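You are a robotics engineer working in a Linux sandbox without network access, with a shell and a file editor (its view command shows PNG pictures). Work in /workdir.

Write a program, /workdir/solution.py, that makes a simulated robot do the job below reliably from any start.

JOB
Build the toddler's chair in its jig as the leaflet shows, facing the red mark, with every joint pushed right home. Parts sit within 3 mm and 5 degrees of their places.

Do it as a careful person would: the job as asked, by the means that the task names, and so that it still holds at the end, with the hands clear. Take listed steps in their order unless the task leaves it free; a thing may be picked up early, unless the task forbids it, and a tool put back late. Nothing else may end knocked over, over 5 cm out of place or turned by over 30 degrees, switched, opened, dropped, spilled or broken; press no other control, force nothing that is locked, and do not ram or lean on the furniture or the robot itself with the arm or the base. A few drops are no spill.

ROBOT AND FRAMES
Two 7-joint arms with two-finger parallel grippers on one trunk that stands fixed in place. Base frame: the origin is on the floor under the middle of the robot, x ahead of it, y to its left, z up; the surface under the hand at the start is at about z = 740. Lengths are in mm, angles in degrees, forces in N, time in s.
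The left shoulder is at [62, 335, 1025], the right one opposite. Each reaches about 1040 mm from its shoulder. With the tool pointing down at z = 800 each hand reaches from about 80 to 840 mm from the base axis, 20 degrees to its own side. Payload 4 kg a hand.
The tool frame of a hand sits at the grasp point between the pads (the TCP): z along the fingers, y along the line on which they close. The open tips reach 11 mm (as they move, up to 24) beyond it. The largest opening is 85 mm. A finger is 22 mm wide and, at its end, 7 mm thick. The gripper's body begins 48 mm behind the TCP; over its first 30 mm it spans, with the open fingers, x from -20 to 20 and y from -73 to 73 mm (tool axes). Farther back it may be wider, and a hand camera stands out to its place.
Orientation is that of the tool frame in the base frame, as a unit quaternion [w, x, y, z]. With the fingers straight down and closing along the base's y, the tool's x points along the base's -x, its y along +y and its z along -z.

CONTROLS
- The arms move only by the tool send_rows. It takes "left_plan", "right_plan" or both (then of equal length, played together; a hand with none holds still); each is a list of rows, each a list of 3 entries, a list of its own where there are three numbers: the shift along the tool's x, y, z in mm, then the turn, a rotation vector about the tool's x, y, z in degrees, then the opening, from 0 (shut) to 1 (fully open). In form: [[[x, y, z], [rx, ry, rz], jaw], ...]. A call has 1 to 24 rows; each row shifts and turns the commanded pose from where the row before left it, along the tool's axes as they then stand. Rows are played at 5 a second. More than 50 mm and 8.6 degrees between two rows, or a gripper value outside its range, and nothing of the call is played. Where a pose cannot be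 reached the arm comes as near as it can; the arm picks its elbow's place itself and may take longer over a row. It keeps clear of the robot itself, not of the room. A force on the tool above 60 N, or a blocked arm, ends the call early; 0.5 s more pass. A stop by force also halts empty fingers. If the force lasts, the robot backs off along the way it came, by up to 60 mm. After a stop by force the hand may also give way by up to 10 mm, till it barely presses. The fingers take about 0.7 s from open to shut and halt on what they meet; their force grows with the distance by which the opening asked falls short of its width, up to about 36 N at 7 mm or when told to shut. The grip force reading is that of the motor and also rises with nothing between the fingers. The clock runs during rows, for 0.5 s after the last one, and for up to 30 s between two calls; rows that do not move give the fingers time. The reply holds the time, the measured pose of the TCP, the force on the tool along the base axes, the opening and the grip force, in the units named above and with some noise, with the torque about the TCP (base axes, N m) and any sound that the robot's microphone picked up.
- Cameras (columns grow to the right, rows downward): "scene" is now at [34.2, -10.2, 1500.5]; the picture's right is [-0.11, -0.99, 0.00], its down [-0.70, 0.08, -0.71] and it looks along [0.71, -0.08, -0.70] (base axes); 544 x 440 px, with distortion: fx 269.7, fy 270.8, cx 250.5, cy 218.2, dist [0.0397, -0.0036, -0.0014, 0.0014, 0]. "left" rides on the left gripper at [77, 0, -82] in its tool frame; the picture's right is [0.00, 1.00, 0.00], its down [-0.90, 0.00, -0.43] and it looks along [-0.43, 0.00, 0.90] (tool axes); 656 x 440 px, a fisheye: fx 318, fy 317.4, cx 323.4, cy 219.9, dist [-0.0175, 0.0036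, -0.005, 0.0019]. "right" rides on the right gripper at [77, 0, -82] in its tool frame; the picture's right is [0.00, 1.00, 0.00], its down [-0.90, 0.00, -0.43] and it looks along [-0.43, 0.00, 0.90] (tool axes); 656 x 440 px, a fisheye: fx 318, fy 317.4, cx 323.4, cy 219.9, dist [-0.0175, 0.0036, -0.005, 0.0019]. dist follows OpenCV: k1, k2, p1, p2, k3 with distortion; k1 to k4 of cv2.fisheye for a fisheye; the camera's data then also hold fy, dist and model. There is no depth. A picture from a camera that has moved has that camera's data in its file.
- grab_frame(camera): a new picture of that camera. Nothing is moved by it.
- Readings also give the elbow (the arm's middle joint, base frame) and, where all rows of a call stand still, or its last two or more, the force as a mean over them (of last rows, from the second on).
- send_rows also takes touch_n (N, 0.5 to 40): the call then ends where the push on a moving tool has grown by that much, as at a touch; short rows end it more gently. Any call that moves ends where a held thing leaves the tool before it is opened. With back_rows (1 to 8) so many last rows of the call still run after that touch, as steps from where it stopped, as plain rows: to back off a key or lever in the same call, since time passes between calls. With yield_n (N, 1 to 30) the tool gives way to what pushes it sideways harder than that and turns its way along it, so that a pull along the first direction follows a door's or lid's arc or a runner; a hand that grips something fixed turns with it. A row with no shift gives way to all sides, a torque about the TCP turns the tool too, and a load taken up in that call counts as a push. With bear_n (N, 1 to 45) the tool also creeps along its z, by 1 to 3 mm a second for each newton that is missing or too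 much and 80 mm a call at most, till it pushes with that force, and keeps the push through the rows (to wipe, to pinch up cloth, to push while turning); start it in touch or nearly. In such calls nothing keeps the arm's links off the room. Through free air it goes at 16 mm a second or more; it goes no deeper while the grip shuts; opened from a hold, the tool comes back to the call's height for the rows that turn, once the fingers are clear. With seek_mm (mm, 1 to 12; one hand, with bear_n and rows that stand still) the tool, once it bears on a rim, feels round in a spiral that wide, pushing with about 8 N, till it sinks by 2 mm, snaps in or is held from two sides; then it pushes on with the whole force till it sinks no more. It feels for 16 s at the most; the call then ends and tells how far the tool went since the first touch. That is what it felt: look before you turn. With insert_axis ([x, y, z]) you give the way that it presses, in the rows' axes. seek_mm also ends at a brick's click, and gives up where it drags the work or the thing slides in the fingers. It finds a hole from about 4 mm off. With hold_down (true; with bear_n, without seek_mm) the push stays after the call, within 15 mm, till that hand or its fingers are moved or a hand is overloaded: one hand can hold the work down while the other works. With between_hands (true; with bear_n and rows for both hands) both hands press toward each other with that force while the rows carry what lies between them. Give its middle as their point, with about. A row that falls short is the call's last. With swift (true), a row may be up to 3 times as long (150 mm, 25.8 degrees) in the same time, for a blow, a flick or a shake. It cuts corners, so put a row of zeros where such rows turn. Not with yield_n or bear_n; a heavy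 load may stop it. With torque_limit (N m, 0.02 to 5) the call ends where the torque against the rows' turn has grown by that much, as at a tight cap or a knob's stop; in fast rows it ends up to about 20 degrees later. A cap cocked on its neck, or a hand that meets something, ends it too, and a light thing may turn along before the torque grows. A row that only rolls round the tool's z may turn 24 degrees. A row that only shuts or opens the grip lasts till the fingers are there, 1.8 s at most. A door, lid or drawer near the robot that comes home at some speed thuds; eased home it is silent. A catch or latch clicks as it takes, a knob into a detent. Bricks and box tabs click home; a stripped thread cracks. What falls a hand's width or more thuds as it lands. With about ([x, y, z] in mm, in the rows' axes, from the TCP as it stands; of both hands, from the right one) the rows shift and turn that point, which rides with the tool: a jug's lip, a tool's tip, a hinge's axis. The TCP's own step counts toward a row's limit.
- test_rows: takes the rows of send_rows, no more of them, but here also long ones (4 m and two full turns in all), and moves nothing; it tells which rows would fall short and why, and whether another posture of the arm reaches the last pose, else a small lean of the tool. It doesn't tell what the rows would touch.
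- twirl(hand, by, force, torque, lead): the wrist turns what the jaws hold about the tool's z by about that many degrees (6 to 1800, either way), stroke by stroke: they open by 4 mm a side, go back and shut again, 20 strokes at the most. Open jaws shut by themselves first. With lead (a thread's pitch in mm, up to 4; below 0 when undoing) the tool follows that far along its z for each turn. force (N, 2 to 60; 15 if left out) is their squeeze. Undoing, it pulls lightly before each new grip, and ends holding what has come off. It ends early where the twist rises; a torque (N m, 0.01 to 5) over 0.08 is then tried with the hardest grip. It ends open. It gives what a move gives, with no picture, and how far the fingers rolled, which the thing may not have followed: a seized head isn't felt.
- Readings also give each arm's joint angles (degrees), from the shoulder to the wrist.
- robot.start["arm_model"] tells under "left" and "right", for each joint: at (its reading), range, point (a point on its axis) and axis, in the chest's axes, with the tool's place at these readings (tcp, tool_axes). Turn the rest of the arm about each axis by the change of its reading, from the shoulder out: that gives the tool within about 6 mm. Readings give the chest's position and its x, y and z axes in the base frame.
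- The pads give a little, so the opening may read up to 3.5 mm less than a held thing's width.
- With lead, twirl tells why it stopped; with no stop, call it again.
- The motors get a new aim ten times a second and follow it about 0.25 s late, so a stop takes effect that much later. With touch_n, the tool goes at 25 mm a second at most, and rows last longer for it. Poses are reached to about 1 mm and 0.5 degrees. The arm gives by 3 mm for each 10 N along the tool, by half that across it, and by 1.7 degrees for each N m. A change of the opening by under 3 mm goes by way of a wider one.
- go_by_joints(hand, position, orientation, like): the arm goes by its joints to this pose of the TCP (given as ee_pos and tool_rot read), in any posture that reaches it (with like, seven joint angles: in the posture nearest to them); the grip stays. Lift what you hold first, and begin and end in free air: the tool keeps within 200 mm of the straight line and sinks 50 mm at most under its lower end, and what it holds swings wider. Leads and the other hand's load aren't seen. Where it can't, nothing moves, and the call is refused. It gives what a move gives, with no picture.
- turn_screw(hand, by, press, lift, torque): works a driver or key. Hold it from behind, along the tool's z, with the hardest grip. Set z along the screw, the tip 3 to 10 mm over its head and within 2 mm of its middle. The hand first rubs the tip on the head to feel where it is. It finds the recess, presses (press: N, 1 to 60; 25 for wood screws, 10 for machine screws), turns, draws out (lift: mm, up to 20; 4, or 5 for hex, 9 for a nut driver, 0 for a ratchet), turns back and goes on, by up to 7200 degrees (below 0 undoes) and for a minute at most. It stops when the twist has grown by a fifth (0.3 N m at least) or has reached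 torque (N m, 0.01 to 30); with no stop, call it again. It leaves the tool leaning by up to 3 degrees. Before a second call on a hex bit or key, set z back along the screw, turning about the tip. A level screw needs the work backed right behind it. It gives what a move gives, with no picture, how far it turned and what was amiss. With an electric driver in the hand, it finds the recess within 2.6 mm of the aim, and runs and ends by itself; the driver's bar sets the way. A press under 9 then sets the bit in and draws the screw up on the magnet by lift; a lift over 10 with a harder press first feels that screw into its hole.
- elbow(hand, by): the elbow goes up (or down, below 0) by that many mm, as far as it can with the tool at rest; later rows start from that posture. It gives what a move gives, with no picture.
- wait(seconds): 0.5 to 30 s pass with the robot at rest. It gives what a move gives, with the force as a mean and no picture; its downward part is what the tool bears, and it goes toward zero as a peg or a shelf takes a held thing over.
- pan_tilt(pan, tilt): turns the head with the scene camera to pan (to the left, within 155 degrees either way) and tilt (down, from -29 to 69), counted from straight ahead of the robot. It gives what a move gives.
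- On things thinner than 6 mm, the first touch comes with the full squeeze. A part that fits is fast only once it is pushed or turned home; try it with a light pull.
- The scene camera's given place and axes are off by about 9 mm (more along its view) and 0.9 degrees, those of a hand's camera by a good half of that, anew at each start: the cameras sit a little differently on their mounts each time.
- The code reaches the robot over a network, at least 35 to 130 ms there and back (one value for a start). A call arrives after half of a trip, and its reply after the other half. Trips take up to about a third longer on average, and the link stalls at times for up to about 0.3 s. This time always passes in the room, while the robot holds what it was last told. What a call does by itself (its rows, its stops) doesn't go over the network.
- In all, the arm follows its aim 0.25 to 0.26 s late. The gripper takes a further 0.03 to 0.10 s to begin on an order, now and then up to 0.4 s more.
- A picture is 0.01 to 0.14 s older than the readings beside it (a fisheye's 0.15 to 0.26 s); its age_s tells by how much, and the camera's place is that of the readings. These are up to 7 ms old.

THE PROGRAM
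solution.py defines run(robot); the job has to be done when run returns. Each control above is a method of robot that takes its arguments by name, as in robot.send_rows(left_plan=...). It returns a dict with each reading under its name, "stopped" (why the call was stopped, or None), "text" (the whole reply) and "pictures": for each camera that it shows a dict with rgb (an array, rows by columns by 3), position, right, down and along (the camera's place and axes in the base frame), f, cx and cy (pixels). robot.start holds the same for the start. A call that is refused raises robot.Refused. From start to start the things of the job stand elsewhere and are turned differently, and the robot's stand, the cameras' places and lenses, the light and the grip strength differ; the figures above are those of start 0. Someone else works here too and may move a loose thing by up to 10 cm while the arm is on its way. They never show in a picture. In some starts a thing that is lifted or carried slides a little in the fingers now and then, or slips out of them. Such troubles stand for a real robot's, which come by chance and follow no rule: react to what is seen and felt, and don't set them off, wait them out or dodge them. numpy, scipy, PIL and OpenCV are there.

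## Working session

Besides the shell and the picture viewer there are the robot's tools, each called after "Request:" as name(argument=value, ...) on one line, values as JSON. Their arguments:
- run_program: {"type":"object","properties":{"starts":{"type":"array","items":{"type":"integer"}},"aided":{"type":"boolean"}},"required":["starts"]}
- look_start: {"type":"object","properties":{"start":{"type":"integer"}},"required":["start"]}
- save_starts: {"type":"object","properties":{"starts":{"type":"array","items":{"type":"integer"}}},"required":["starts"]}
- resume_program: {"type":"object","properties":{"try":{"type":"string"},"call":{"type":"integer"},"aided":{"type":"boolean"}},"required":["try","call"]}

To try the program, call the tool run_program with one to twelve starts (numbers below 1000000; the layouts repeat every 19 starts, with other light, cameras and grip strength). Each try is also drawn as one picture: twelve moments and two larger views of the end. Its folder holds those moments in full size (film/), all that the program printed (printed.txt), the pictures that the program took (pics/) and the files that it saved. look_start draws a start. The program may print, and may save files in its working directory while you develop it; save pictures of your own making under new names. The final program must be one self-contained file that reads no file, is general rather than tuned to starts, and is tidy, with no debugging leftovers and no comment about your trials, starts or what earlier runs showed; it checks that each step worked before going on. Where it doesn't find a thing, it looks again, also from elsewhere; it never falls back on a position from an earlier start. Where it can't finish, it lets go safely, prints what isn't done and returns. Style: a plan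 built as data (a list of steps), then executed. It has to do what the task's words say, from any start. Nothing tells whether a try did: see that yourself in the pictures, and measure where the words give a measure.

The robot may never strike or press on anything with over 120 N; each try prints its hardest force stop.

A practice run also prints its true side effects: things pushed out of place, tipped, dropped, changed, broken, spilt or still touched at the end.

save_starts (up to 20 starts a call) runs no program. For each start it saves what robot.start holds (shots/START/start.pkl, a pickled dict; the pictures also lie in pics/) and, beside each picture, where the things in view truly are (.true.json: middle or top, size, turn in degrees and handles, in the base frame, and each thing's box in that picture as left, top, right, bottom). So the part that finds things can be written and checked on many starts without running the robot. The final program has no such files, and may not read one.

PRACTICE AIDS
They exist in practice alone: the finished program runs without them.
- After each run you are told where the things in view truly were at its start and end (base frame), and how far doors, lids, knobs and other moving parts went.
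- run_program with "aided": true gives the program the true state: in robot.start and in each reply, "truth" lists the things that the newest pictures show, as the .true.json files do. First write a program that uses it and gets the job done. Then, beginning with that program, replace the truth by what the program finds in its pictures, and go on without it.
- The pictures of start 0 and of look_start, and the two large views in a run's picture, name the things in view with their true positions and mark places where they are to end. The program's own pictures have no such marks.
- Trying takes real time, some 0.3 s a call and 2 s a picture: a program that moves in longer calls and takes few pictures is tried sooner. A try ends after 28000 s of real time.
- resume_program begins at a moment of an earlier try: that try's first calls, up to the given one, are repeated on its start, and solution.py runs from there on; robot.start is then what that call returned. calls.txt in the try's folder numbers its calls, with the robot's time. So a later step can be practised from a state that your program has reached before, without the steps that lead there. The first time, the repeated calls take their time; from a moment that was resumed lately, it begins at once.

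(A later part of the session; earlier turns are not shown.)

```bash
cd /workdir && wc -l src/*.py && cat src/a_geometry.py src/b_parts.py
```

```text
   210 src/a_geometry.py
   113 src/b_parts.py
   303 src/c_vision.py
   305 src/d_search.py
    89 src/e_reach.py
   284 src/f_hand.py
   358 src/h_grasp.py
   154 src/i_look.py
   377 src/j_build.py
    87 src/k_plan.py
  2280 total
"""Builds the toddler's chair in its jig, step by step as the leaflet shows.

The hand cameras are first calibrated on the jig. Every part is then found by fitting its shape
to the pictures, picked up, measured again in the fingers, set in, pushed home and checked.
Lengths are in mm, angles in degrees, and a pose is a 4 x 4 matrix in the base frame.
"""
import collections
import contextlib
import functools
import itertools
from dataclasses import dataclass, replace

import cv2
import numpy as np
from scipy.optimize import least_squares
from scipy.spatial import ConvexHull
from scipy.spatial.transform import Rotation

# ---------------------------------------------------------------------------- poses and shapes

UP = np.array([0.0, 0.0, 1.0])
norm = np.linalg.norm


def shift(x=0.0, y=0.0, z=0.0):
    pose = np.eye(4)
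    pose[:3, 3] = x, y, z
    return pose


def turn(x=0.0, y=0.0, z=0.0):
    """A turn by the rotation vector (x, y, z)."""
    pose = np.eye(4)
    pose[:3, :3] = cv2.Rodrigues(np.radians([float(x), float(y), float(z)]))[0]
    return pose


def nudge(six):
    return shift(*six[:3]) @ turn(*six[3:])


def inverse(pose):
    back = np.eye(4)
    back[:3, :3] = pose[:3, :3].T
    back[:3, 3] = -pose[:3, 3] @ pose[:3, :3]
    return back


def apply(pose, points):
    return np.asarray(points, float) @ pose[:3, :3].T + pose[:3, 3]


def turn_of(pose):
    return np.degrees(Rotation.from_matrix(pose[:3, :3]).as_rotvec())


def offset_of(pose, place):
    """How far a pose is from a place, in mm and in degrees."""
    return norm(pose[:3, 3] - place[:3, 3]), norm(turn_of(inverse(place) @ pose))


def partway(start, goal, share):
    """The pose at that share of a straight move."""
    return shift(*(goal[:3, 3] - start[:3, 3]) * share) @ start @ turn(*turn_of(inverse(start) @ goal) * share)


def lean_of(pose):
    """The angle between a pose's z and the vertical."""
    return np.degrees(np.arccos(np.clip(pose[2, 2], -1, 1)))


def levelled(pose, z):
    """An upright pose at height z with the place and heading of the given one."""
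    return shift(*pose[:2, 3], z) @ turn(z=np.degrees(np.arctan2(pose[1, 0], pose[0, 0])))


def unit(vectors):
    return vectors / (norm(vectors, axis=-1, keepdims=True) + 1e-12)


def box(x, y, z):
    """Corners of a box; each span is (low, high) or a half width."""
    spans = [(-span, span) if np.isscalar(span) else span for span in (x, y, z)]
    return np.array(list(itertools.product(*spans)), float)


def prism(outline, low, high):
    """Corners of an outline in x, y drawn out along z."""
    return np.array([(x, y, z) for x, y in outline for z in (low, high)], float)


def plank(outline, half):
    """Corners of an outline in x, z drawn out along y."""
    return np.array([(x, y, z) for x, z in outline for y in (-half, half)], float)


def both_ends(piece):
    return [piece, piece * [-1, 1, 1]]


class Shape:
    """A solid made of convex pieces, with points sampled along its edges and over its faces."""

    def __init__(self, pieces, spacing=2.5, rounding=1.2):
        self.pieces, self.rounding = pieces, rounding
        self.corners = np.vstack(pieces)
        self.low, self.high = self.corners.min(0), self.corners.max(0)
        self.middle = (self.low + self.high) / 2
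        self.radius = norm(self.high - self.low) / 2
        hulls = [ConvexHull(piece) for piece in pieces]
        faces = [np.unique(hull.equations.round(6), axis=0) for hull in hulls]
        most = max(map(len, faces))
        self.planes = np.array([np.resize(face, (most, 4)) for face in faces], np.float32)
        self._sample_edges(hulls, spacing)
        self._sample_faces(hulls)

    def _heights(self, points):
        """Height of the points over every face, as [piece, face, point]."""
        points = np.asarray(points, np.float32).reshape(-1, 3)
        return self.planes[..., :3] @ points.T + self.planes[..., 3:]

    def distance(self, points):
        """A lower bound of the distance to the solid, negative inside it."""
        return self._heights(points).max(1).min(0).reshape(np.shape(points)[:-1])

    def hides(self, eye, points):
        """Whether the solid lies between the eye and each point."""
        start, end = self._heights(eye) + 0.05, self._heights(points) + 0.05
        cross = start / (start - end + 1e-9)
        enter = np.where(start > 0, np.where(end > 0, 2, cross), 0).max(1)
        leave = np.where(end > 0, cross, 1).min(1)
        return (enter < np.minimum(leave, 1)).any(0)

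    def _sample_edges(self, hulls, spacing):
        points, along = [], []
        for hull in hulls:
            for one, neighbours in enumerate(hull.neighbors):
                for other in neighbours[neighbours > one]:
                    if hull.equations[one, :3] @ hull.equations[other, :3] < 0.995:
                        a, b = hull.points[np.intersect1d(*hull.simplices[[one, other]])]
                        count = int(round(norm(b - a) / spacing))
                        points += [a + (b - a) * (i + 0.5) / count for i in range(count)]
                        along += [unit(b - a)] * count
        _, first = np.unique(np.round(points, 1), axis=0, return_index=True)
        points, along = np.array(points)[first], np.array(along)[first]
        # The share of a small ring round an edge that is solid gives the angle between its faces.
        across = unit(np.cross(along, [0.31, 0.53, 0.79]))
        angles = np.linspace(0, 2 * np.pi, 48, endpoint=False)[:, None, None]
        ring = np.cos(angles) * across + np.sin(angles) * np.cross(along, across)
        solid = self.distance(points + 0.3 * ring) < 1e-3
        share = solid.mean(0)
        real = (abs(share - 0.5) > 0.035) & (share < 0.9)
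        self.edge_points, self.edge_along = points[real], along[real]
        self.edge_out = -unit((ring * solid[..., None]).sum(0))[real]
        self.edge_angle = 360 * share[real]

    def _sample_faces(self, hulls, count=700):
        chance = np.random.default_rng(0)
        corners = np.vstack([hull.points[hull.simplices] for hull in hulls])
        out = np.vstack([hull.equations[:, :3] for hull in hulls])
        area = norm(np.cross(corners[:, 1] - corners[:, 0], corners[:, 2] - corners[:, 0]), axis=1)
        which = chance.choice(len(area), count, p=area / area.sum())
        points = (chance.dirichlet([1, 1, 1], count)[..., None] * corners[which]).sum(1)
        self.skin = points[self.distance(points + 0.2 * out[which]) > 0.1]
        self.core = points - 2 * out[which]


@dataclass(eq=False)
class Body:
    """A shape at a place."""
    kind: str
    shape: Shape
    pose: np.ndarray

    @property
    def middle(self):
        return apply(self.pose, self.shape.middle)

    def at(self, pose):
        return Body(self.kind, self.shape, pose)

    def distance(self, points):
        return self.shape.distance(apply(inverse(self.pose), points))

    def overlaps(self, other):
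        """Whether a good share of either body lies within the other."""
        if norm(self.middle - other.middle) > self.shape.radius + other.shape.radius:
            return False
        return any((a.distance(apply(b.pose, b.shape.core)) < 0).mean() > 0.05
                   for a, b in ((self, other), (other, self)))

    def hides(self, eye, points):
        off_ray = norm(np.cross(unit(points - eye), self.middle - eye), axis=1)
        hidden = off_ray < self.shape.radius
        if hidden.any():
            back = inverse(self.pose)
            hidden[hidden] = self.shape.hides(apply(back, eye), apply(back, points[hidden]))
        return hidden


def pieces_of(bodies):
    """The corners of all the bodies' convex pieces, the lowest piece first."""
    pieces = [apply(body.pose, piece) for body in bodies for piece in body.shape.pieces]
    return sorted(pieces, key=lambda piece: piece[:, 2].max())


def joined(bodies):
    return Body(bodies[0].kind, Shape(pieces_of(bodies)), np.eye(4))


# ---------------------------------------------------------------------------- the kit

TABLE_Z = 740.0
PLATE, SOCKET = 18.0, 14.0
HALF_PITCH = 95.0
PIN_AT = HALF_PITCH / 3
LEG_HEIGHT, RAIL_HEIGHT, BOARD_HEIGHT, PEG_HEIGHT, SLAT_HEIGHT = 130.0, 34.0, 16.0, 54.0, 38.7
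STAND_HEIGHT = 52.0
TENON, GROOVE_FOOT, POST_SHOULDER, POST_HEIGHT = 46.0, 64.0, 181.0, 197.0
RAIL_FOOT, SEAT = LEG_HEIGHT - RAIL_HEIGHT, LEG_HEIGHT + BOARD_HEIGHT


def pin(low, high, foot=0.0):
    """A square pin with a tapered top, and a tapered foot of the given length."""
    return np.vstack([box(6, 6, (low + foot, high - 4)), box(4, 4, (low, high))])


def frame(outer, inner, z):
    """The four sides of a square ring."""
    return (both_ends(box((inner, outer), outer, z))
            + [box(inner, (inner, outer), z), box(inner, (-outer, -inner), z)])


def leg_pieces():
    """Dovetail slots open toward +x and +y round a square mortise."""
    floor = LEG_HEIGHT - RAIL_HEIGHT
    outlines = [[(-19, -19), (19, -19), (19, -7), (-19, -7)],
                [(9.4, -7), (19, -7), (19, -4.7)],
                [(9.4, 7), (19, 4.7), (19, 19), (9.4, 19)],
                [(6.7, -7), (9.4, -7), (9.4, 9.4), (6.7, 9.4)],
                [(7, 7), (19, 7), (19, 19), (7, 19)]]
    outlines += [[(y, x) for x, y in outline] for outline in outlines[:4]]
    return [box(19, 19, (0, floor))] + [prism(outline, floor, LEG_HEIGHT) for outline in outlines]


def rail_pieces():
    tail = np.vstack([prism([(75.6, -3.9), (75.6, 3.9), (85, -6.2), (85, 6.2)], 4, RAIL_HEIGHT - 4),
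                      prism([(75.6, -2), (75.6, 2), (83, -3.8), (83, 3.8)], 0, RAIL_HEIGHT)])
    return [box(75.6, 9, (0, RAIL_HEIGHT))] + both_ends(tail)


def board_pieces():
    z = (0, BOARD_HEIGHT)
    hole = (HALF_PITCH - 7, HALF_PITCH + 7)
    return ([box(120, (7, 28), z), box(120, (-28, -7), z), box(hole[0], 8, z)]
            + both_ends(box((hole[1], 120), 8, z)))


def post_pieces():
    """The groove opens toward +x."""
    z = (TENON, POST_SHOULDER)
    return [pin(0, TENON + 5, foot=3), pin(POST_SHOULDER, POST_HEIGHT),
            box((-14, 6), 14, z), box(14, (4.6, 14), z), box(14, (-14, -4.6), z),
            box(14, 14, (TENON, GROOVE_FOOT))]


def slat_pieces():
    low, high = SLAT_HEIGHT / 2 - 12, SLAT_HEIGHT / 2 + 12
    end = plank([(51, low), (72, 0), (85.5, 0), (88, 2.5), (88, SLAT_HEIGHT - 2.5),
                 (85.5, SLAT_HEIGHT), (72, SLAT_HEIGHT), (51, high)], 4)
    return [box(51, 4, (low, high))] + both_ends(end)


def top_rail_pieces():
    crown = [(0, 52), (29, 50.5), (54, 47), (86.5, 32), (86.5, 0)]
    end = [(86.5, 0), (119.5, 0), (119.5, 26.5), (117.9, 30.4), (114, 32), (86.5, 32)]
    return [plank(crown + [(-x, z) for x, z in crown], 12)] + both_ends(plank(end, 12))


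def rack_pieces():
    """Two walls with three slots each, on a base."""
    teeth = [box((71, 87), y, (8, 24)) for y in ((-62, -48.5), (-39.5, -4.5), (4.5, 39.5), (48.5, 62))]
    return [box(87, 62, (0, 8))] + [piece for tooth in teeth for piece in both_ends(tooth)]


def jig_pieces():
    """The red mark lies toward -x."""
    socket = frame(31.6, 19.6, (PLATE, PLATE + SOCKET))
    corners = box(HALF_PITCH, HALF_PITCH, 0)[::2]
    return [box(134.6, 134.6, (0, PLATE))] + [side + corner for corner in corners for side in socket]


SHAPES = {
    "leg": Shape(leg_pieces()),
    "plain rail": Shape(rail_pieces()),
    "pinned rail": Shape(rail_pieces() + both_ends(pin(RAIL_HEIGHT, 50) + [PIN_AT, 0, 0])),
    "board": Shape(board_pieces()),
    "peg": Shape([pin(0, PEG_HEIGHT, foot=3)], 1.5, rounding=2.5),
    "post": Shape(post_pieces()),
    "slat": Shape(slat_pieces()),
    "top rail": Shape(top_rail_pieces(), rounding=1.5),
    "jig": Shape(jig_pieces(), 5, rounding=0),
    "stand": Shape([box(122, 27.5, (0, STAND_HEIGHT))], 5),
    "rack": Shape(rack_pieces(), 4),
    "leaflet": Shape([apply(shift(z=1.4) @ turn(y=25), box((0, 2), 210, (0, 297)))], 6),
    "wall": Shape([box(1000, (-200, 0), (0, 2000))], 500),
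}

SQUARE = ("leg", "post", "peg")

# The kit as it is laid out: each kind, its number, and the height of its foot over the table.
KIT = [("stand", 1, 0), ("post", 2, 6), ("leg", 4, 0), ("slat", 3, 8), ("pinned rail", 2, 0),
       ("plain rail", 2, 0), ("top rail", 1, 0), ("board", 4, 0), ("peg", 2, 26), ("leaflet", 1, 0)]

# The heights over its foot at which an upright thing's outline shows best from above.
OUTLINE_LEVELS = {"stand": [52], "post": [181, 140], "leg": [130], "slat": [30], "pinned rail": [34],
                  "plain rail": [34], "top rail": [32], "board": [16], "peg": [52], "leaflet": [4]}


def part(kind, pose):
    return Body(kind, SHAPES[kind], pose)
```

```bash
cd /workdir && cat src/c_vision.py
```

```text
# ---------------------------------------------------------------------------- seeing

CAMERA = shift(77, 0, -82) @ turn(y=-25.47)
MOUNT_SPREAD = [6, 6, 12, 1, 1, 1]


def finger_reach(opening):
    """How far the finger tips stand beyond the TCP."""
    return float(np.interp(opening, [0, 25, 50, 70, 85], [24.3, 24.0, 21.0, 16.5, 11.0]))


def finger_pieces(opening):
    """Pad, knuckle and linkage of both fingers, and the palm, in the tool frame."""
    half, tip = opening / 2, finger_reach(opening)
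    elbow_y, elbow_z = (np.interp(opening, [0, 85], ends) for ends in ([64, 73], [-68, -92]))
    linkage = np.vstack([box(17, (half + 3, half + 32), (tip - 52, tip - 45)),
                         box(20, (5, 20), (-85, -70)), box(17, (20, elbow_y), (elbow_z - 5, elbow_z + 5))])
    side = [box(11, (half, half + 7), (tip - 38, tip)),
            box(8, (half + 6, half + 14), (tip - 38, tip - 6)),
            box(14, (half + 1, half + 18), (tip - 50, tip - 38)), linkage]
    return side + [piece * [1, -1, 1] for piece in side] + [box(20, 25, (-100, -49))]


@functools.cache
def finger_shape(opening, spacing=6):
    return Shape(finger_pieces(opening), spacing)


def sample(image, pixels):
    """The image read between its pixels; zero outside."""
    flat = np.asarray(pixels, np.float32).reshape(-1, 2)
    padded = np.resize(flat, (-(-len(flat) // 512) or 1, 512, 2))
    values = cv2.remap(image, padded, None, cv2.INTER_LINEAR)
    return values.reshape(-1, *image.shape[2:])[:len(flat)].reshape(*pixels.shape[:-1], *image.shape[2:])


def edge_field(tone):
    """Edge strength from 0 to 1, times the cosine and sine of twice the edge's direction."""
    gx, gy = (cv2.Scharr(tone, -1, *order, scale=1 / 32) for order in ((1, 0), (0, 1)))
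    xx, yy, xy = (gx * gx).sum(2), (gy * gy).sum(2), (gx * gy).sum(2)
    return np.dstack([xx - yy, 2 * xy]) / (xx + yy + 0.05 ** 2)[..., None]


def on_edges(field, pixels, normal):
    """How well pixels with these normals lie on the edges of an edge field, from -1 to 1."""
    edges, nx, ny = sample(field, pixels), normal[..., 0], normal[..., 1]
    return edges[..., 0] * (nx * nx - ny * ny) + edges[..., 1] * 2 * nx * ny


class Mount:
    """The error of a hand camera's given place, as a shift and turn in its own axes."""

    def __init__(self):
        self.error = np.zeros(6)


class View:
    """One picture of a hand's fisheye camera."""

    def __init__(self, picture, mount, tool, opening):
        self.mount, self.tool = mount, tool
        self.blockers = [Body("fingers", finger_shape(round(opening)), tool)]
        self.given = tool @ CAMERA
        axes = np.transpose([picture["right"], picture["down"], picture["along"]])
        self.given[:3, :3] = Rotation.from_matrix(axes).as_matrix()
        self.focal = np.array([picture["f"], picture["fy"]])
        self.centre = np.array([picture["cx"], picture["cy"]])
        self.lens = np.r_[picture["dist"][::-1], 1.0]
        self.rgb = picture["rgb"]
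        self.size = np.array(self.rgb.shape[1::-1])
        red, green, blue = cv2.split(np.log(cv2.GaussianBlur(self.rgb.astype(np.float32), (0, 0), 0.7) + 60))
        self.tone = np.dstack([0.45 * red + 0.85 * green + 0.2 * blue, red - blue, 1.5 * (red - green)])

    @property
    def pose(self):
        return self.given @ nudge(self.mount.error)

    @property
    def eye(self):
        return self.pose[:3, 3]

    def project(self, points):
        seen = apply(inverse(self.pose), points)
        off_axis = np.hypot(seen[..., 0], seen[..., 1]) + 1e-9
        angle = np.minimum(np.arctan2(off_axis, seen[..., 2]), 1.5)
        scale = angle * np.polyval(self.lens, angle * angle) / off_axis
        return seen[..., :2] * scale[..., None] * self.focal + self.centre

    def rays(self, pixels):
        seen = (pixels - self.centre) / self.focal
        angle = radius = norm(seen, axis=-1, keepdims=True)
        for _ in range(3):
            angle = radius / np.polyval(self.lens, angle * angle)
        return np.concatenate([unit(seen) * np.sin(angle), np.cos(angle)], -1) @ self.pose[:3, :3].T

    def draw(self, points, along):
        """Pixels of points on edges that run as along says, and the edges' normals there."""
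        pixels = self.project(points)
        return pixels, unit(self.project(points + 0.5 * along) - pixels)[..., ::-1] * [1, -1]

    def within(self, pixels, margin=4):
        return (((pixels > margin) & (pixels < self.size - 1 - margin)).all(-1)
                & (norm(pixels - self.centre, axis=-1) < self.size[0] / 2 - margin))

    def sees(self, points, bodies=()):
        """Which points are in the picture and hidden neither by the hands nor by the bodies."""
        seen, eye = self.within(self.project(points)), self.eye
        for body in [*bodies, *self.blockers]:
            if seen.any():
                seen[seen] = ~body.hides(eye, points[seen])
        return seen

    def cover(self, bodies):
        """For each pixel, the top of the highest piece of the bodies that it shows; zero if none."""
        tops = np.zeros(self.size[::-1], np.float32)
        for piece in pieces_of(bodies):
            pixels = self.project((piece[:, None] + piece).reshape(-1, 3) / 2)
            if self.within(pixels, -40).any():
                cv2.fillConvexPoly(tops, cv2.convexHull(pixels.astype(np.int32)), piece[:, 2].max())
        return tops

    def clear(self):
        """One where the picture shows the room, zero on the fingers and beyond the lens."""
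        pixels = np.stack(np.meshgrid(*map(np.arange, self.size)), -1)
        return cv2.erode(np.float32(self.within(pixels) & (self.cover(self.blockers) == 0)), np.ones((9, 9)))

    def tint(self):
        """Red over green and red over blue, as logarithms, beyond the grey of the table."""
        rgb = cv2.GaussianBlur(self.rgb.astype(np.float32), (0, 0), 0.8) + 8
        tint = np.log(rgb[..., :1] / rgb[..., 1:])
        lit = tint[(self.clear > 0) & (abs(rgb.mean(2) - 140) < 95)]
        grey = np.median(lit[lit[:, 1] <= np.median(lit[:, 1])], axis=0)
        return cv2.split(tint - np.minimum(grey, np.float32([0.22, 0.45])))

    def wood(self):
        """From zero to one, how much each pixel has the colour of the chair's parts."""
        over_green, over_blue = self.tint()
        return np.clip((over_green + over_blue / 2 - 0.25) / 0.35, 0, 1)

    def red(self):
        over_green, over_blue = self.tint()
        return np.clip((over_green - 0.6 * over_blue - 0.1) / 0.15, 0, 1)


@functools.lru_cache(16)
def blurred_edges(view, blur):
    return cv2.GaussianBlur(edge_field(view.tone), (0, 0), blur)


class Outline:
    """The edges of a body that one view should show."""

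    def __init__(self, view, body, others=()):
        shape, axes = body.shape, body.pose[:3, :3]
        points = apply(body.pose, shape.edge_points)
        rays = unit(points - view.eye) @ axes
        sideways = np.cross(rays, shape.edge_along)
        grazing, half_sine = (unit(sideways) * shape.edge_out).sum(1), np.sin(np.radians(shape.edge_angle / 2))
        contour = (shape.edge_angle < 180) & (abs(grazing) > half_sine)
        use = (contour | (abs(shape.edge_angle - 180) > 60)) & (norm(sideways, axis=1) > 0.25)
        use[use] = view.sees(points[use], [body, *others])
        self.view, self.pose, self.contour = view, body.pose, contour[use]
        # Outer edges are rounded, so they show a little inside the shape.
        outward = np.where(contour[:, None], unit(sideways) * np.sign(grazing)[:, None], shape.edge_out)
        inset = (shape.edge_angle < 180)[:, None] * (outward - shape.edge_out / np.maximum(half_sine, 0.5)[:, None])
        self.points, self.along = (shape.edge_points + shape.rounding * inset)[use], shape.edge_along[use]
        # Foreshortened and distant edges count for less, and so do mere creases.
        pixels_per_mm = view.focal[0] / norm(points - view.eye, axis=1)
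        self.weight = (np.minimum(norm(sideways, axis=1) * pixels_per_mm, 2.0) * np.where(contour, 1.0, 0.5))[use]
        # Edges right before the lens are matched in coarser steps than pixels.
        self.stride = np.maximum(pixels_per_mm[use, None] / 3, 1.0)

    def drawn(self, poses):
        """Pixels of the edge points and the normals there, for one pose or a stack of them."""
        axes, place = np.swapaxes(poses[..., :3, :3], -1, -2), poses[..., None, :3, 3]
        return self.view.draw(self.points @ axes + place, self.along @ axes)

    def support(self, poses, blur):
        return on_edges(blurred_edges(self.view, blur), *self.drawn(poses))

    def match(self, pose, reach):
        """Finds the picture's edge beside each edge point, within reach pixels."""
        pixels, normal = self.drawn(pose)
        step, self.normal = normal * self.stride, normal / self.stride
        offsets = np.arange(-reach - 1, reach + 1.01, 0.5)
        line = pixels[:, None] + offsets[:, None] * step[:, None]
        tangent = step[:, None, ::-1] * [1, -1]
        profile = sum(sample(self.view.tone, line + k * tangent) for k in (-1.5, 0, 1.5)) / 3
        slope = norm(profile[:, 2:] - profile[:, :-2], axis=2)
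        before, here, after, offsets = slope[:, :-2], slope[:, 1:-1], slope[:, 2:], offsets[2:-2]
        peaks = (here >= before) & (here > after) & self.view.within(line[:, 2:-2], 2)
        merit = peaks * here / (here + 0.15) * np.exp(-(offsets / reach) ** 2)
        best = np.arange(len(pixels)), merit.argmax(1)
        before, here, after = before[best], here[best], after[best]
        between = np.clip(0.25 * (after - before) / (2 * here - before - after + 1e-9), -0.5, 0.5)
        self.found = pixels + (offsets[best[1]] + between)[:, None] * step
        self.trust = peaks[best] * here ** 2 / (here ** 2 + 0.05 ** 2)

    def misses(self, pose):
        return ((self.view.project(apply(pose, self.points)) - self.found) * self.normal).sum(1)


def fit(body, views, spread, others=(), reaches=(5, 3, 2, 2), about=None, mounts=()):
    """The body moved so that its edges lie on those of the views.

    spread is how far it may be expected to shift and turn in the frame about (by default the base
    axes at its middle). The errors of the given camera mounts are fitted along with it.
    """
    about = shift(*body.middle) if about is None else about
    spread = np.r_[spread, np.tile(MOUNT_SPREAD, len(mounts))] + 1e-4
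    state = np.concatenate([np.zeros(6)] + [mount.error for mount in mounts])

    def adopt(values):
        for i, mount in enumerate(mounts, 1):
            mount.error = values[6 * i:6 * i + 6].copy()
        return about @ nudge(values[:6]) @ inverse(about) @ body.pose

    def misses(values):
        pose = adopt(values)
        return np.concatenate([outline.misses(pose) for outline in outlines])

    for i, reach in enumerate(reaches):
        pose = adopt(state)
        if i % 2 == 0:
            outlines = outlines_of(body.at(pose), views, others)
        if not outlines:
            break
        for outline in outlines:
            outline.match(pose, reach)
        weight = np.concatenate([outline.weight * outline.trust for outline in outlines]) / 2
        miss = misses(state)
        slopes = np.transpose([(misses(state + 0.01 * step) - miss) / 0.01 for step in np.eye(len(state))])
        change = np.zeros(len(state))
        for scale in (0.5 * reach, 0.35 * reach, 0.25 * reach):
            weighted = slopes.T * weight / (1 + ((miss + slopes @ change) / scale) ** 2)
            change = -np.linalg.solve(weighted @ slopes + np.diag(spread ** -2),
                                      weighted @ miss + state / spread ** 2)
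        state = state + change
    return body.at(adopt(state))


def outlines_of(body, views, others=()):
    outlines = [Outline(view, body, others) for view in views]
    return [outline for outline in outlines if len(outline.points) > 5]


def agreement(body, views, others=()):
    """The share of the body's visible edges that the views confirm, and how much edge that is."""
    hits = total = 0.0
    for outline in outlines_of(body, views, others):
        outline.match(body.pose, 2)
        close = np.exp(-(outline.misses(body.pose) / 1.2) ** 2)
        hits += (outline.weight * outline.trust * close).sum()
        total += outline.weight.sum()
    return hits / (total + 5), total


def evidence(body, views, others=(), chance=0.35):
    """Above zero where the views confirm more of the body's edges than chance would."""
    share, amount = agreement(body, views, others)
    return (share - chance) * amount


def lengthwise(body, views, others, reach):
    """The body, or the body moved along its length if the views show its ends clearly better there."""
    merits = {}
    for coarse in 15 * np.arange(-(reach // 15), reach // 15 + 1):
        offsets = coarse + np.arange(-7.5, 7.5, 0.75)
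        poses = np.array([body.pose @ shift(offset) for offset in offsets])
        outlines = outlines_of(body.at(body.pose @ shift(coarse)), views, others)
        ends = [(outline.support(poses, 1.1) - 0.2) @ (outline.weight * (1 - outline.along[:, 0] ** 2))
                for outline in outlines]
        merits.update(zip(offsets, sum(ends) + 9 * (abs(offsets) < 4)))
    best = max(merits, key=merits.get)
    if abs(best) < 4 or body.kind in SQUARE:
        return body
    note('LENGTHWISE', body.kind, best, merits[best], merits[0.0])
    return fit(body.at(body.pose @ shift(best)), views, [1] * 6, others)


def settle(body, views, spread, others=(), about=None, tries=250):
    """A random search within spread for the pose with most edge support, as a start for fit."""
    chance = np.random.default_rng(1)
    about = shift(*body.middle) if about is None else about
    best = np.zeros((1, 6))
    start = inverse(about) @ body.pose
    for blur, share in ((3.0, 1.0), (2.0, 0.4), (1.1, 0.15)):
        outlines = outlines_of(body.at(about @ nudge(best[0]) @ start), views, others)
        if not outlines:
            break
        trials = np.resize(best, (tries, 6)) + chance.uniform(-share, share, (tries, 6)) * spread
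        trials = np.vstack([best, trials])
        poses = np.tile(np.eye(4), (len(trials), 1, 1))
        poses[:, :3, :3] = Rotation.from_rotvec(np.radians(trials[:, 3:])).as_matrix()
        poses[:, :3, 3] = trials[:, :3]
        merit = sum(outline.support(about @ poses @ start, blur) @ outline.weight for outline in outlines)
        best = trials[np.argsort(-merit)[:8]]
    return body.at(about @ nudge(best[0]) @ start)
```

```bash
cd /workdir && cat src/d_search.py
```

```text
class TopView:
    """Level slices through a patch of the room, from several views, with the known bodies toned down."""
    CELL = 2.0

    def __init__(self, views, centre, half_size, known=()):
        self.views, self.slices = views, {}
        self.grid = self.cells(*half_size) + np.asarray(centre)[:2]
        known = [body for body in known if body.kind != "wall"]
        self.covers = [view.cover(known) for view in views]
        self.fresh = [np.ones(view.size[::-1], np.float32) for view in views]
        for (view, fresh), body in itertools.product(zip(views, self.fresh), known):
            for pixel in Outline(view, body, known).drawn(body.pose)[0]:
                cv2.circle(fresh, np.round(pixel).astype(int), 2, 0.2, -1)

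    def cells(self, half_x, half_y):
        x, y = (self.CELL * np.arange(-(half // self.CELL), half // self.CELL + 1) for half in (half_x, half_y))
        return np.stack(np.meshgrid(x, y), -1)

    def slice_at(self, z):
        """The edges and the wood colour that the views agree on at height z."""
        z = round(z)
        if z not in self.slices:
            points = np.dstack([self.grid, np.full(self.grid.shape[:2], z)])
            total, weights = 0.0, 0.0
            for view, cover, fresh in zip(self.views, self.covers, self.fresh):
                pixels = view.project(points)
                steep = np.clip(unit(view.eye - points)[..., 2] - 0.35, 0, 1)
                weight = (sample(view.clear * (cover < z + 12), pixels) * steep)[..., None]
                edges = edge_field(sample(view.tone, pixels)) * sample(fresh, pixels)[..., None]
                total += weight * np.dstack([edges, sample(np.where(cover > 0, 0.8 * view.wood, view.wood), pixels)])
                weights += weight
            mean = (total / (weights + 0.1)).astype(np.float32)
            mean[..., 2] **= 2
            self.slices[z] = cv2.split(mean)
        return self.slices[z]

    def search(self, body, levels, count):
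        """A body that is given resting at x = y = 0, at its likeliest places."""
        colour = {"jig": 0.0, "leaflet": 0.0, "stand": 0.3}.get(body.kind, 1.0)
        period = 360 if lean_of(body.pose) > 45 else 90 if body.kind in SQUARE + ("jig", "leaflet") else 180
        span = norm(apply(body.pose, body.shape.corners)[:, :2], axis=1).max()
        cells = self.cells(span + 10, span + 10)
        sections = [np.clip(0.5 - body.distance(np.dstack([cells, np.full(cells.shape[:2], z - 2.5)])) / 3, 0, 1)
                    for z in levels]
        best, best_yaw = np.full(self.grid.shape[:2], -9.0), np.zeros(self.grid.shape[:2])
        for yaw in np.linspace(-period / 2, period / 2, int(np.radians(period) * span / 5) + 3, endpoint=False):
            warp = cv2.getRotationMatrix2D((len(cells) // 2,) * 2, -yaw, 1)
            merit = 0.0
            for z, section in zip(levels, sections):
                inside = cv2.warpAffine(section, warp, section.shape)
                rim = cv2.dilate(inside, np.ones((7, 7))) - inside
                edges = edge_field(np.dstack([0.15 * inside] * 2))
                kernels = [*cv2.split(edges / norm(edges, axis=2).sum()),
                           colour * (inside / inside.sum() - 0.5 * rim / rim.sum())]
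                merit += sum(cv2.filter2D(layer, -1, kernel, borderType=cv2.BORDER_CONSTANT)
                             for layer, kernel in zip(self.slice_at(z), kernels)) / len(levels)
            best_yaw[merit > best] = yaw
            best = np.maximum(best, merit)
        peaks = np.argwhere(best == cv2.dilate(best, np.ones((13, 13))))
        peaks = sorted(map(tuple, peaks), key=lambda cell: -best[cell])[:count]
        return [body.at(shift(*self.grid[cell]) @ turn(z=best_yaw[cell]) @ body.pose) for cell in peaks]


def mean_colour(points, views, layer, bodies=()):
    """The mean of a colour layer of the views over those of the points that they see."""
    values = [sample(getattr(view, layer), view.project(points))[view.sees(points, bodies)] for view in views]
    values = np.concatenate(values)
    return values.sum() / (len(values) + 1)


def facing_the_mark(jig, views):
    """The jig turned so that its -x side has the red mark, and how red that side is."""
    mark = np.array([(x, y, PLATE + 1) for x in (-128, -118, -108) for y in range(-45, 46, 5)])
    turned = [jig.at(jig.pose @ turn(z=yaw)) for yaw in (0, 90, 180, 270)]
    redness = [mean_colour(apply(body.pose, mark), views, "red") for body in turned]
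    return turned[int(np.argmax(redness))], max(redness)


def find_jig(views):
    """The jig as the best single view shows it, or None."""
    found, best = None, 0.3
    for view in views:
        sought = part("jig", shift(z=TABLE_Z))
        levels = [TABLE_Z + PLATE + SOCKET]
        for jig in TopView([view], (620, 0), (360, 560)).search(sought, levels, 2):
            jig = fit(jig, [view], [10, 10, 10, 1, 1, 5])
            jig, redness = facing_the_mark(jig, [view])
            merit, amount = agreement(jig, [view])
            if redness > 0.1 and merit * amount / (amount + 100) > best:
                found, best = jig.at(levelled(jig.pose, TABLE_Z)), merit * amount / (amount + 100)
    return found


def calibrate(jig, views):
    """Sets the errors of the cameras' mounts so that all views agree on the jig, and returns it."""
    mounts = list(dict.fromkeys(view.mount for view in views))
    spread = np.r_[20, 20, 1, 5, np.tile(MOUNT_SPREAD, len(mounts))]

    def adopt(values):
        for mount, error in zip(mounts, values[4:].reshape(-1, 6)):
            mount.error = error.copy()
        return jig.pose @ shift(*values[:3]) @ turn(z=values[3])

    def misses(values):
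        pose = adopt(values)
        off = [(view.project(apply(pose, points)) - pixels).ravel() for view, points, pixels in marks]
        return np.concatenate(off + [values / spread])

    for reach in (18, 8):
        marks = []
        for view in views:
            seen = settle(jig, [view], [reach, reach, 1.5 * reach, 0, 0, 2], tries=600)
            seen = fit(seen, [view], [10, 10, 10, 1, 1, 3])
            points = Outline(view, seen).points[::10]
            marks.append((view, points, view.project(apply(seen.pose, points))))
        start = np.concatenate([np.zeros(4)] + [mount.error for mount in mounts])
        jig = jig.at(adopt(least_squares(misses, start, loss="soft_l1", x_scale=spread).x))
    return fit(jig, views, [5, 5, 1, 0, 0, 2], reaches=(4, 3, 2, 2), mounts=mounts)


def lookalikes(body):
    """The bodies that rest as this one does and differ from it only in slots, grooves or pins."""
    options = [body]
    if body.kind in ("leg", "post"):
        options = [body.at(body.pose @ turn(z=yaw)) for yaw in (0, 90, 180, 270)]
    if body.kind == "leg":
        options += [leg.at(leg.pose @ shift(z=LEG_HEIGHT) @ turn(y=180)) for leg in options]
    if body.kind in ("plain rail", "pinned rail"):
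        options = [part("plain rail", body.pose), part("pinned rail", body.pose)]
        if lean_of(body.pose) > 45:
            options.append(part("pinned rail", body.pose @ shift(z=RAIL_HEIGHT) @ turn(y=180)))
    return options


def identify(body, views, others):
    """The one of its lookalikes for which the views hold most evidence."""
    options = lookalikes(body)
    return max(options, key=lambda option: evidence(option, views, others)) if len(options) > 1 else body


def find_kit(views, jig):
    """The parts of the kit and their holders, as far as the views show them."""
    top = TopView(views, (jig.middle[0] + 130, jig.middle[1]), (370, 600))
    found = []
    for kind, count, foot in KIT:
        sought, levels = part(kind, shift(z=TABLE_Z + foot)), OUTLINE_LEVELS[kind]
        stands = [body for body in found if body.kind == "stand" and kind in ("post", "peg")]
        rivals = [body for body in [jig, *found] if body not in stands]
        options = []
        for body in top.search(sought, TABLE_Z + foot + np.array(levels), count + 16):
            held = all(stand.distance(body.pose[:3, 3] + 10 * UP) < -8 for stand in stands)
            if len(options) < count + 4 and held and not any(map(body.overlaps, rivals)):
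                body = identify(fit(body, views, [4, 4, 0, 0, 0, 4], found), views, found)
                body = fit(body, views, [2, 2, 0, 0, 0, 2], found, (2, 2))
                options.append((evidence(body, views, found), body))
        chosen = []
        for merit, body in sorted(options, key=lambda option: -option[0]):
            if len(chosen) < count and merit > 10 and body.kind == kind and not any(map(body.overlaps, chosen)):
                chosen.append(body)
        found += chosen
    slats = [body for body in found if body.kind == "slat"]
    if slats:
        rack = part("rack", levelled(slats[0].pose, TABLE_Z))
        rack.pose[:2, 3] = np.mean([slat.middle[:2] for slat in slats], 0)
        found.append(rack)
    return found


def find_wall(views, jig):
    """The wall along the table's right edge, which is the strongest long line on that side."""
    top = TopView(views, (jig.middle[0] + 150, jig.middle[1] - 600), (320, 300))
    lines = -top.slice_at(TABLE_Z)[0].mean(1)
    edge = top.grid[lines > 0.75 * lines.max(), 0, 1].max()
    return part("wall", shift(jig.middle[0], edge - 8))


def resting(kind, attitude, z):
    """A part in that attitude on a surface at height z, with its middle over x = y = 0."""
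    pose = attitude @ shift(*-SHAPES[kind].middle)
    return part(kind, shift(z=z - apply(pose, SHAPES[kind].corners)[:, 2].min()) @ pose)


class Relief:
    """The heights of the table and of all that stands on it and begins below a ceiling."""
    ORIGIN = np.array([200, -900])

    def __init__(self, bodies, ceiling=np.inf):
        self.heights = np.full((1800, 1100), TABLE_Z, np.float32)
        for piece in pieces_of(bodies):
            if piece[:, 2].min() < ceiling:
                outline = cv2.convexHull(np.round(piece[:, :2] - self.ORIGIN).astype(np.int32))
                cv2.fillConvexPoly(self.heights, outline, piece[:, 2].max())

    def rest(self, body):
        """The body let down and tilted about its middle till it lies as low as it can."""
        middle, best = body.middle, np.zeros(2)
        points = apply(body.pose, np.vstack([body.shape.edge_points, body.shape.skin])) - middle
        for step in (9, 3, 1):
            tilts = best + step * np.array(sorted(itertools.product(range(-4, 5), repeat=2), key=norm))
            turned = np.array([apply(turn(*tilt), points) for tilt in tilts]) + middle
            lifts = (sample(self.heights, turned[..., :2] - self.ORIGIN) - turned[..., 2]).max(1)
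            best = tilts[lifts.argmin()]
        return body.at(shift(*middle + lifts.min() * UP) @ turn(*best) @ shift(*-middle) @ body.pose)


class Clues:
    """The edges in several views that no known body explains."""

    def __init__(self, views, known):
        self.views, self.known, self.fields, self.strokes = views, known, {}, {}
        for view in views:
            fresh = view.clear * (cv2.dilate(view.wood, np.ones((7, 7))) > 0.6)
            for outline in (Outline(view, body, known) for body in known if body.kind != "wall"):
                pixels, normal = outline.drawn(outline.pose)
                ends = pixels[:, None] + normal[:, None, ::-1] * [[2, -2], [-2, 2]]
                cv2.polylines(fresh, np.round(ends).astype(np.int32), False, 0.1, 3)
            self.fields[view] = cv2.GaussianBlur(edge_field(view.tone) * fresh[..., None], (0, 0), 1.5)
            layers = [cv2.normalize(layer, None, 0, 255, cv2.NORM_MINMAX, cv2.CV_8U) for layer in cv2.split(view.tone)[:2]]
            ends = np.vstack([cv2.createLineSegmentDetector().detect(layer)[0] for layer in layers]).reshape(-1, 2, 2)
            length = norm(ends[:, 1] - ends[:, 0], axis=1) * (sample(fresh, np.linspace(ends[:, 0], ends[:, 1], 9)).mean(0) - 0.3)
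            self.strokes[view] = view.rays(ends[np.argsort(-length)[:min(80, (length > 6).sum())]])

    def support(self, views, points, along):
        return np.array([on_edges(self.fields[view], *view.draw(points, along)) for view in views])

    def crossings(self, one, other):
        """The ends of the lines in space that a stroke in one view and a stroke in the other could both show."""
        rays, others = self.strokes[one], self.strokes[other]
        planes, own = (unit(np.cross(ends[:, 0], ends[:, 1])) for ends in (others, rays))
        depth = planes @ (other.eye - one.eye) / (rays @ planes.T + 1e-9)
        ends = one.eye + np.moveaxis(depth, 2, 0)[..., None] * rays
        off_middle = norm(unit(ends.mean(2) - other.eye) - unit(others.mean(1))[:, None], axis=2)
        overlap = off_middle < 0.7 * norm(others[:, :1] - others[:, 1:], axis=2)
        in_room = ((ends[..., 2] > TABLE_Z - 3) & (ends[..., 2] < TABLE_Z + 320)).all(2)
        length = norm(ends[:, :, 1] - ends[:, :, 0], axis=2)
        return ends[overlap & in_room & (length < 260) & (abs(planes @ own.T) < 0.99)]

    def lines(self, count):
        """The middles and directions of the best borne out straight edges in space."""
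        ends = np.vstack([self.crossings(*pair) for pair in itertools.permutations(self.views, 2)])
        ends = ends[ends[:, :, 2].mean(1) > TABLE_Z + 4]
        points, along = np.linspace(ends[:, 0], ends[:, 1], 7, axis=1), unit(ends[:, 1:] - ends[:, :1])
        support = np.sort(self.support(self.views, points, along).mean(2), axis=0)[-4:]
        merit = support[:-1].sum(0) * norm(ends[:, 1] - ends[:, 0], axis=1) ** 0.3
        chosen = []
        for i in np.argsort(-merit)[:40 * count]:
            middle = points[i, 3]
            new = all(norm(middle - other) > 40 or norm(np.cross(middle - other, way)) > 6 for other, way in chosen)
            if len(chosen) < count and new and gap_to(points[i, 3:4], self.known, 5) > 3:
                chosen.append((middle, along[i, 0]))
        return chosen

    def guesses(self, kind, count, tries=900):
        """Places for a part in any attitude, each with one of its long edges on such a line; the best first."""
        shape, chance, axis = SHAPES[kind], np.random.default_rng(3), UP if kind in SQUARE else np.eye(3)[0]
        anchors = shape.edge_points[(abs(shape.edge_along @ axis) > 0.99) & (shape.edge_angle < 110)]
        sharp = np.flatnonzero(shape.edge_angle < 140)
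        marks, found = chance.choice(sharp, 70), []
        for middle, way in self.lines(3 * count):
            onto = Rotation.concatenate([Rotation.align_vectors([sign * way], [axis])[0] for sign in (1, -1)])
            rolls = Rotation.from_rotvec(np.outer(chance.uniform(0, 2 * np.pi, tries), way))
            axes = (rolls * onto[np.arange(tries) % 2]).inv().as_matrix()
            places = middle - chance.choice(anchors, tries)[:, None] @ axes
            views = sorted((view for view in self.views if view.sees(middle[None], self.known)[0]),
                           key=lambda view: norm(view.eye - middle))[:5]
            support = self.support(views, shape.edge_points[marks] @ axes + places, shape.edge_along[marks] @ axes)
            if len(views) > 1:
                merits = support.mean(2).sum(0) / (len(views) + 1)
                pose = shift(*places[merits.argmax(), 0])
                pose[:3, :3] = axes[merits.argmax()].T
                found.append((merits.max(), part(kind, pose)))
        return [body for _, body in sorted(found, key=lambda guess: -guess[0])[:count]]


def track_down(body, views, known):
    """The body refitted near a rough guess, and the evidence that a wooden part of its kind is there."""
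    spread = [5, 5, 6, 6, 6, 20] if body.kind in SQUARE else [6, 6, 6, 20, 6, 4]
    body = settle(body, views, spread, known, body.pose @ shift(*body.shape.middle), 600)
    seen = fit(identify(fit(body, views, [4] * 6, known), views, known), views, [2] * 6, known, (2, 2))
    wooden = mean_colour(apply(seen.pose, seen.shape.skin), views, "wood", known) > 0.5
    if wooden and seen.kind == body.kind and not any(map(seen.overlaps, known)):
        return seen, evidence(seen, views, known, 0.45)
    return body, -np.inf


def find_stray(lost, views, centre, half_size, known):
    """A part that may lie or lean anywhere in a patch of the room; None if the views do not show it."""
    options = [track_down(lost, views, known)]
    if options[0][1] > 30 and agreement(options[0][0], views, known)[0] > 0.63:
        return lengthwise(options[0][0], views, known, 100)
    top = TopView(views, centre, half_size, known)
    framed = any(body.kind.endswith("rail") and body.pose[2, 3] > TABLE_Z + RAIL_FOOT for body in known)
    for floor, attitude in itertools.product([0, 18, 42] + [SEAT + 10] * framed, (np.eye(4), turn(x=90))):
        sought, relief = resting(lost.kind, attitude, TABLE_Z + floor), Relief(known, TABLE_Z + floor + 30)
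        height = apply(sought.pose, sought.shape.corners)[:, 2].max()
        levels = [height] if attitude[2, 2] < 0.5 else TABLE_Z + floor + np.array(OUTLINE_LEVELS[lost.kind])
        for guess in top.search(sought, levels, 3):
            rested = relief.rest(guess)
            options.append(track_down(rested if norm(rested.middle - guess.middle) < 25 else guess, views, known))
    options.sort(key=lambda option: -option[1])
    options += [track_down(body, views, known) for body, _ in options[:3]]
    found, merit = max(options, key=lambda option: option[1])
    return found if merit > 30 else None
```

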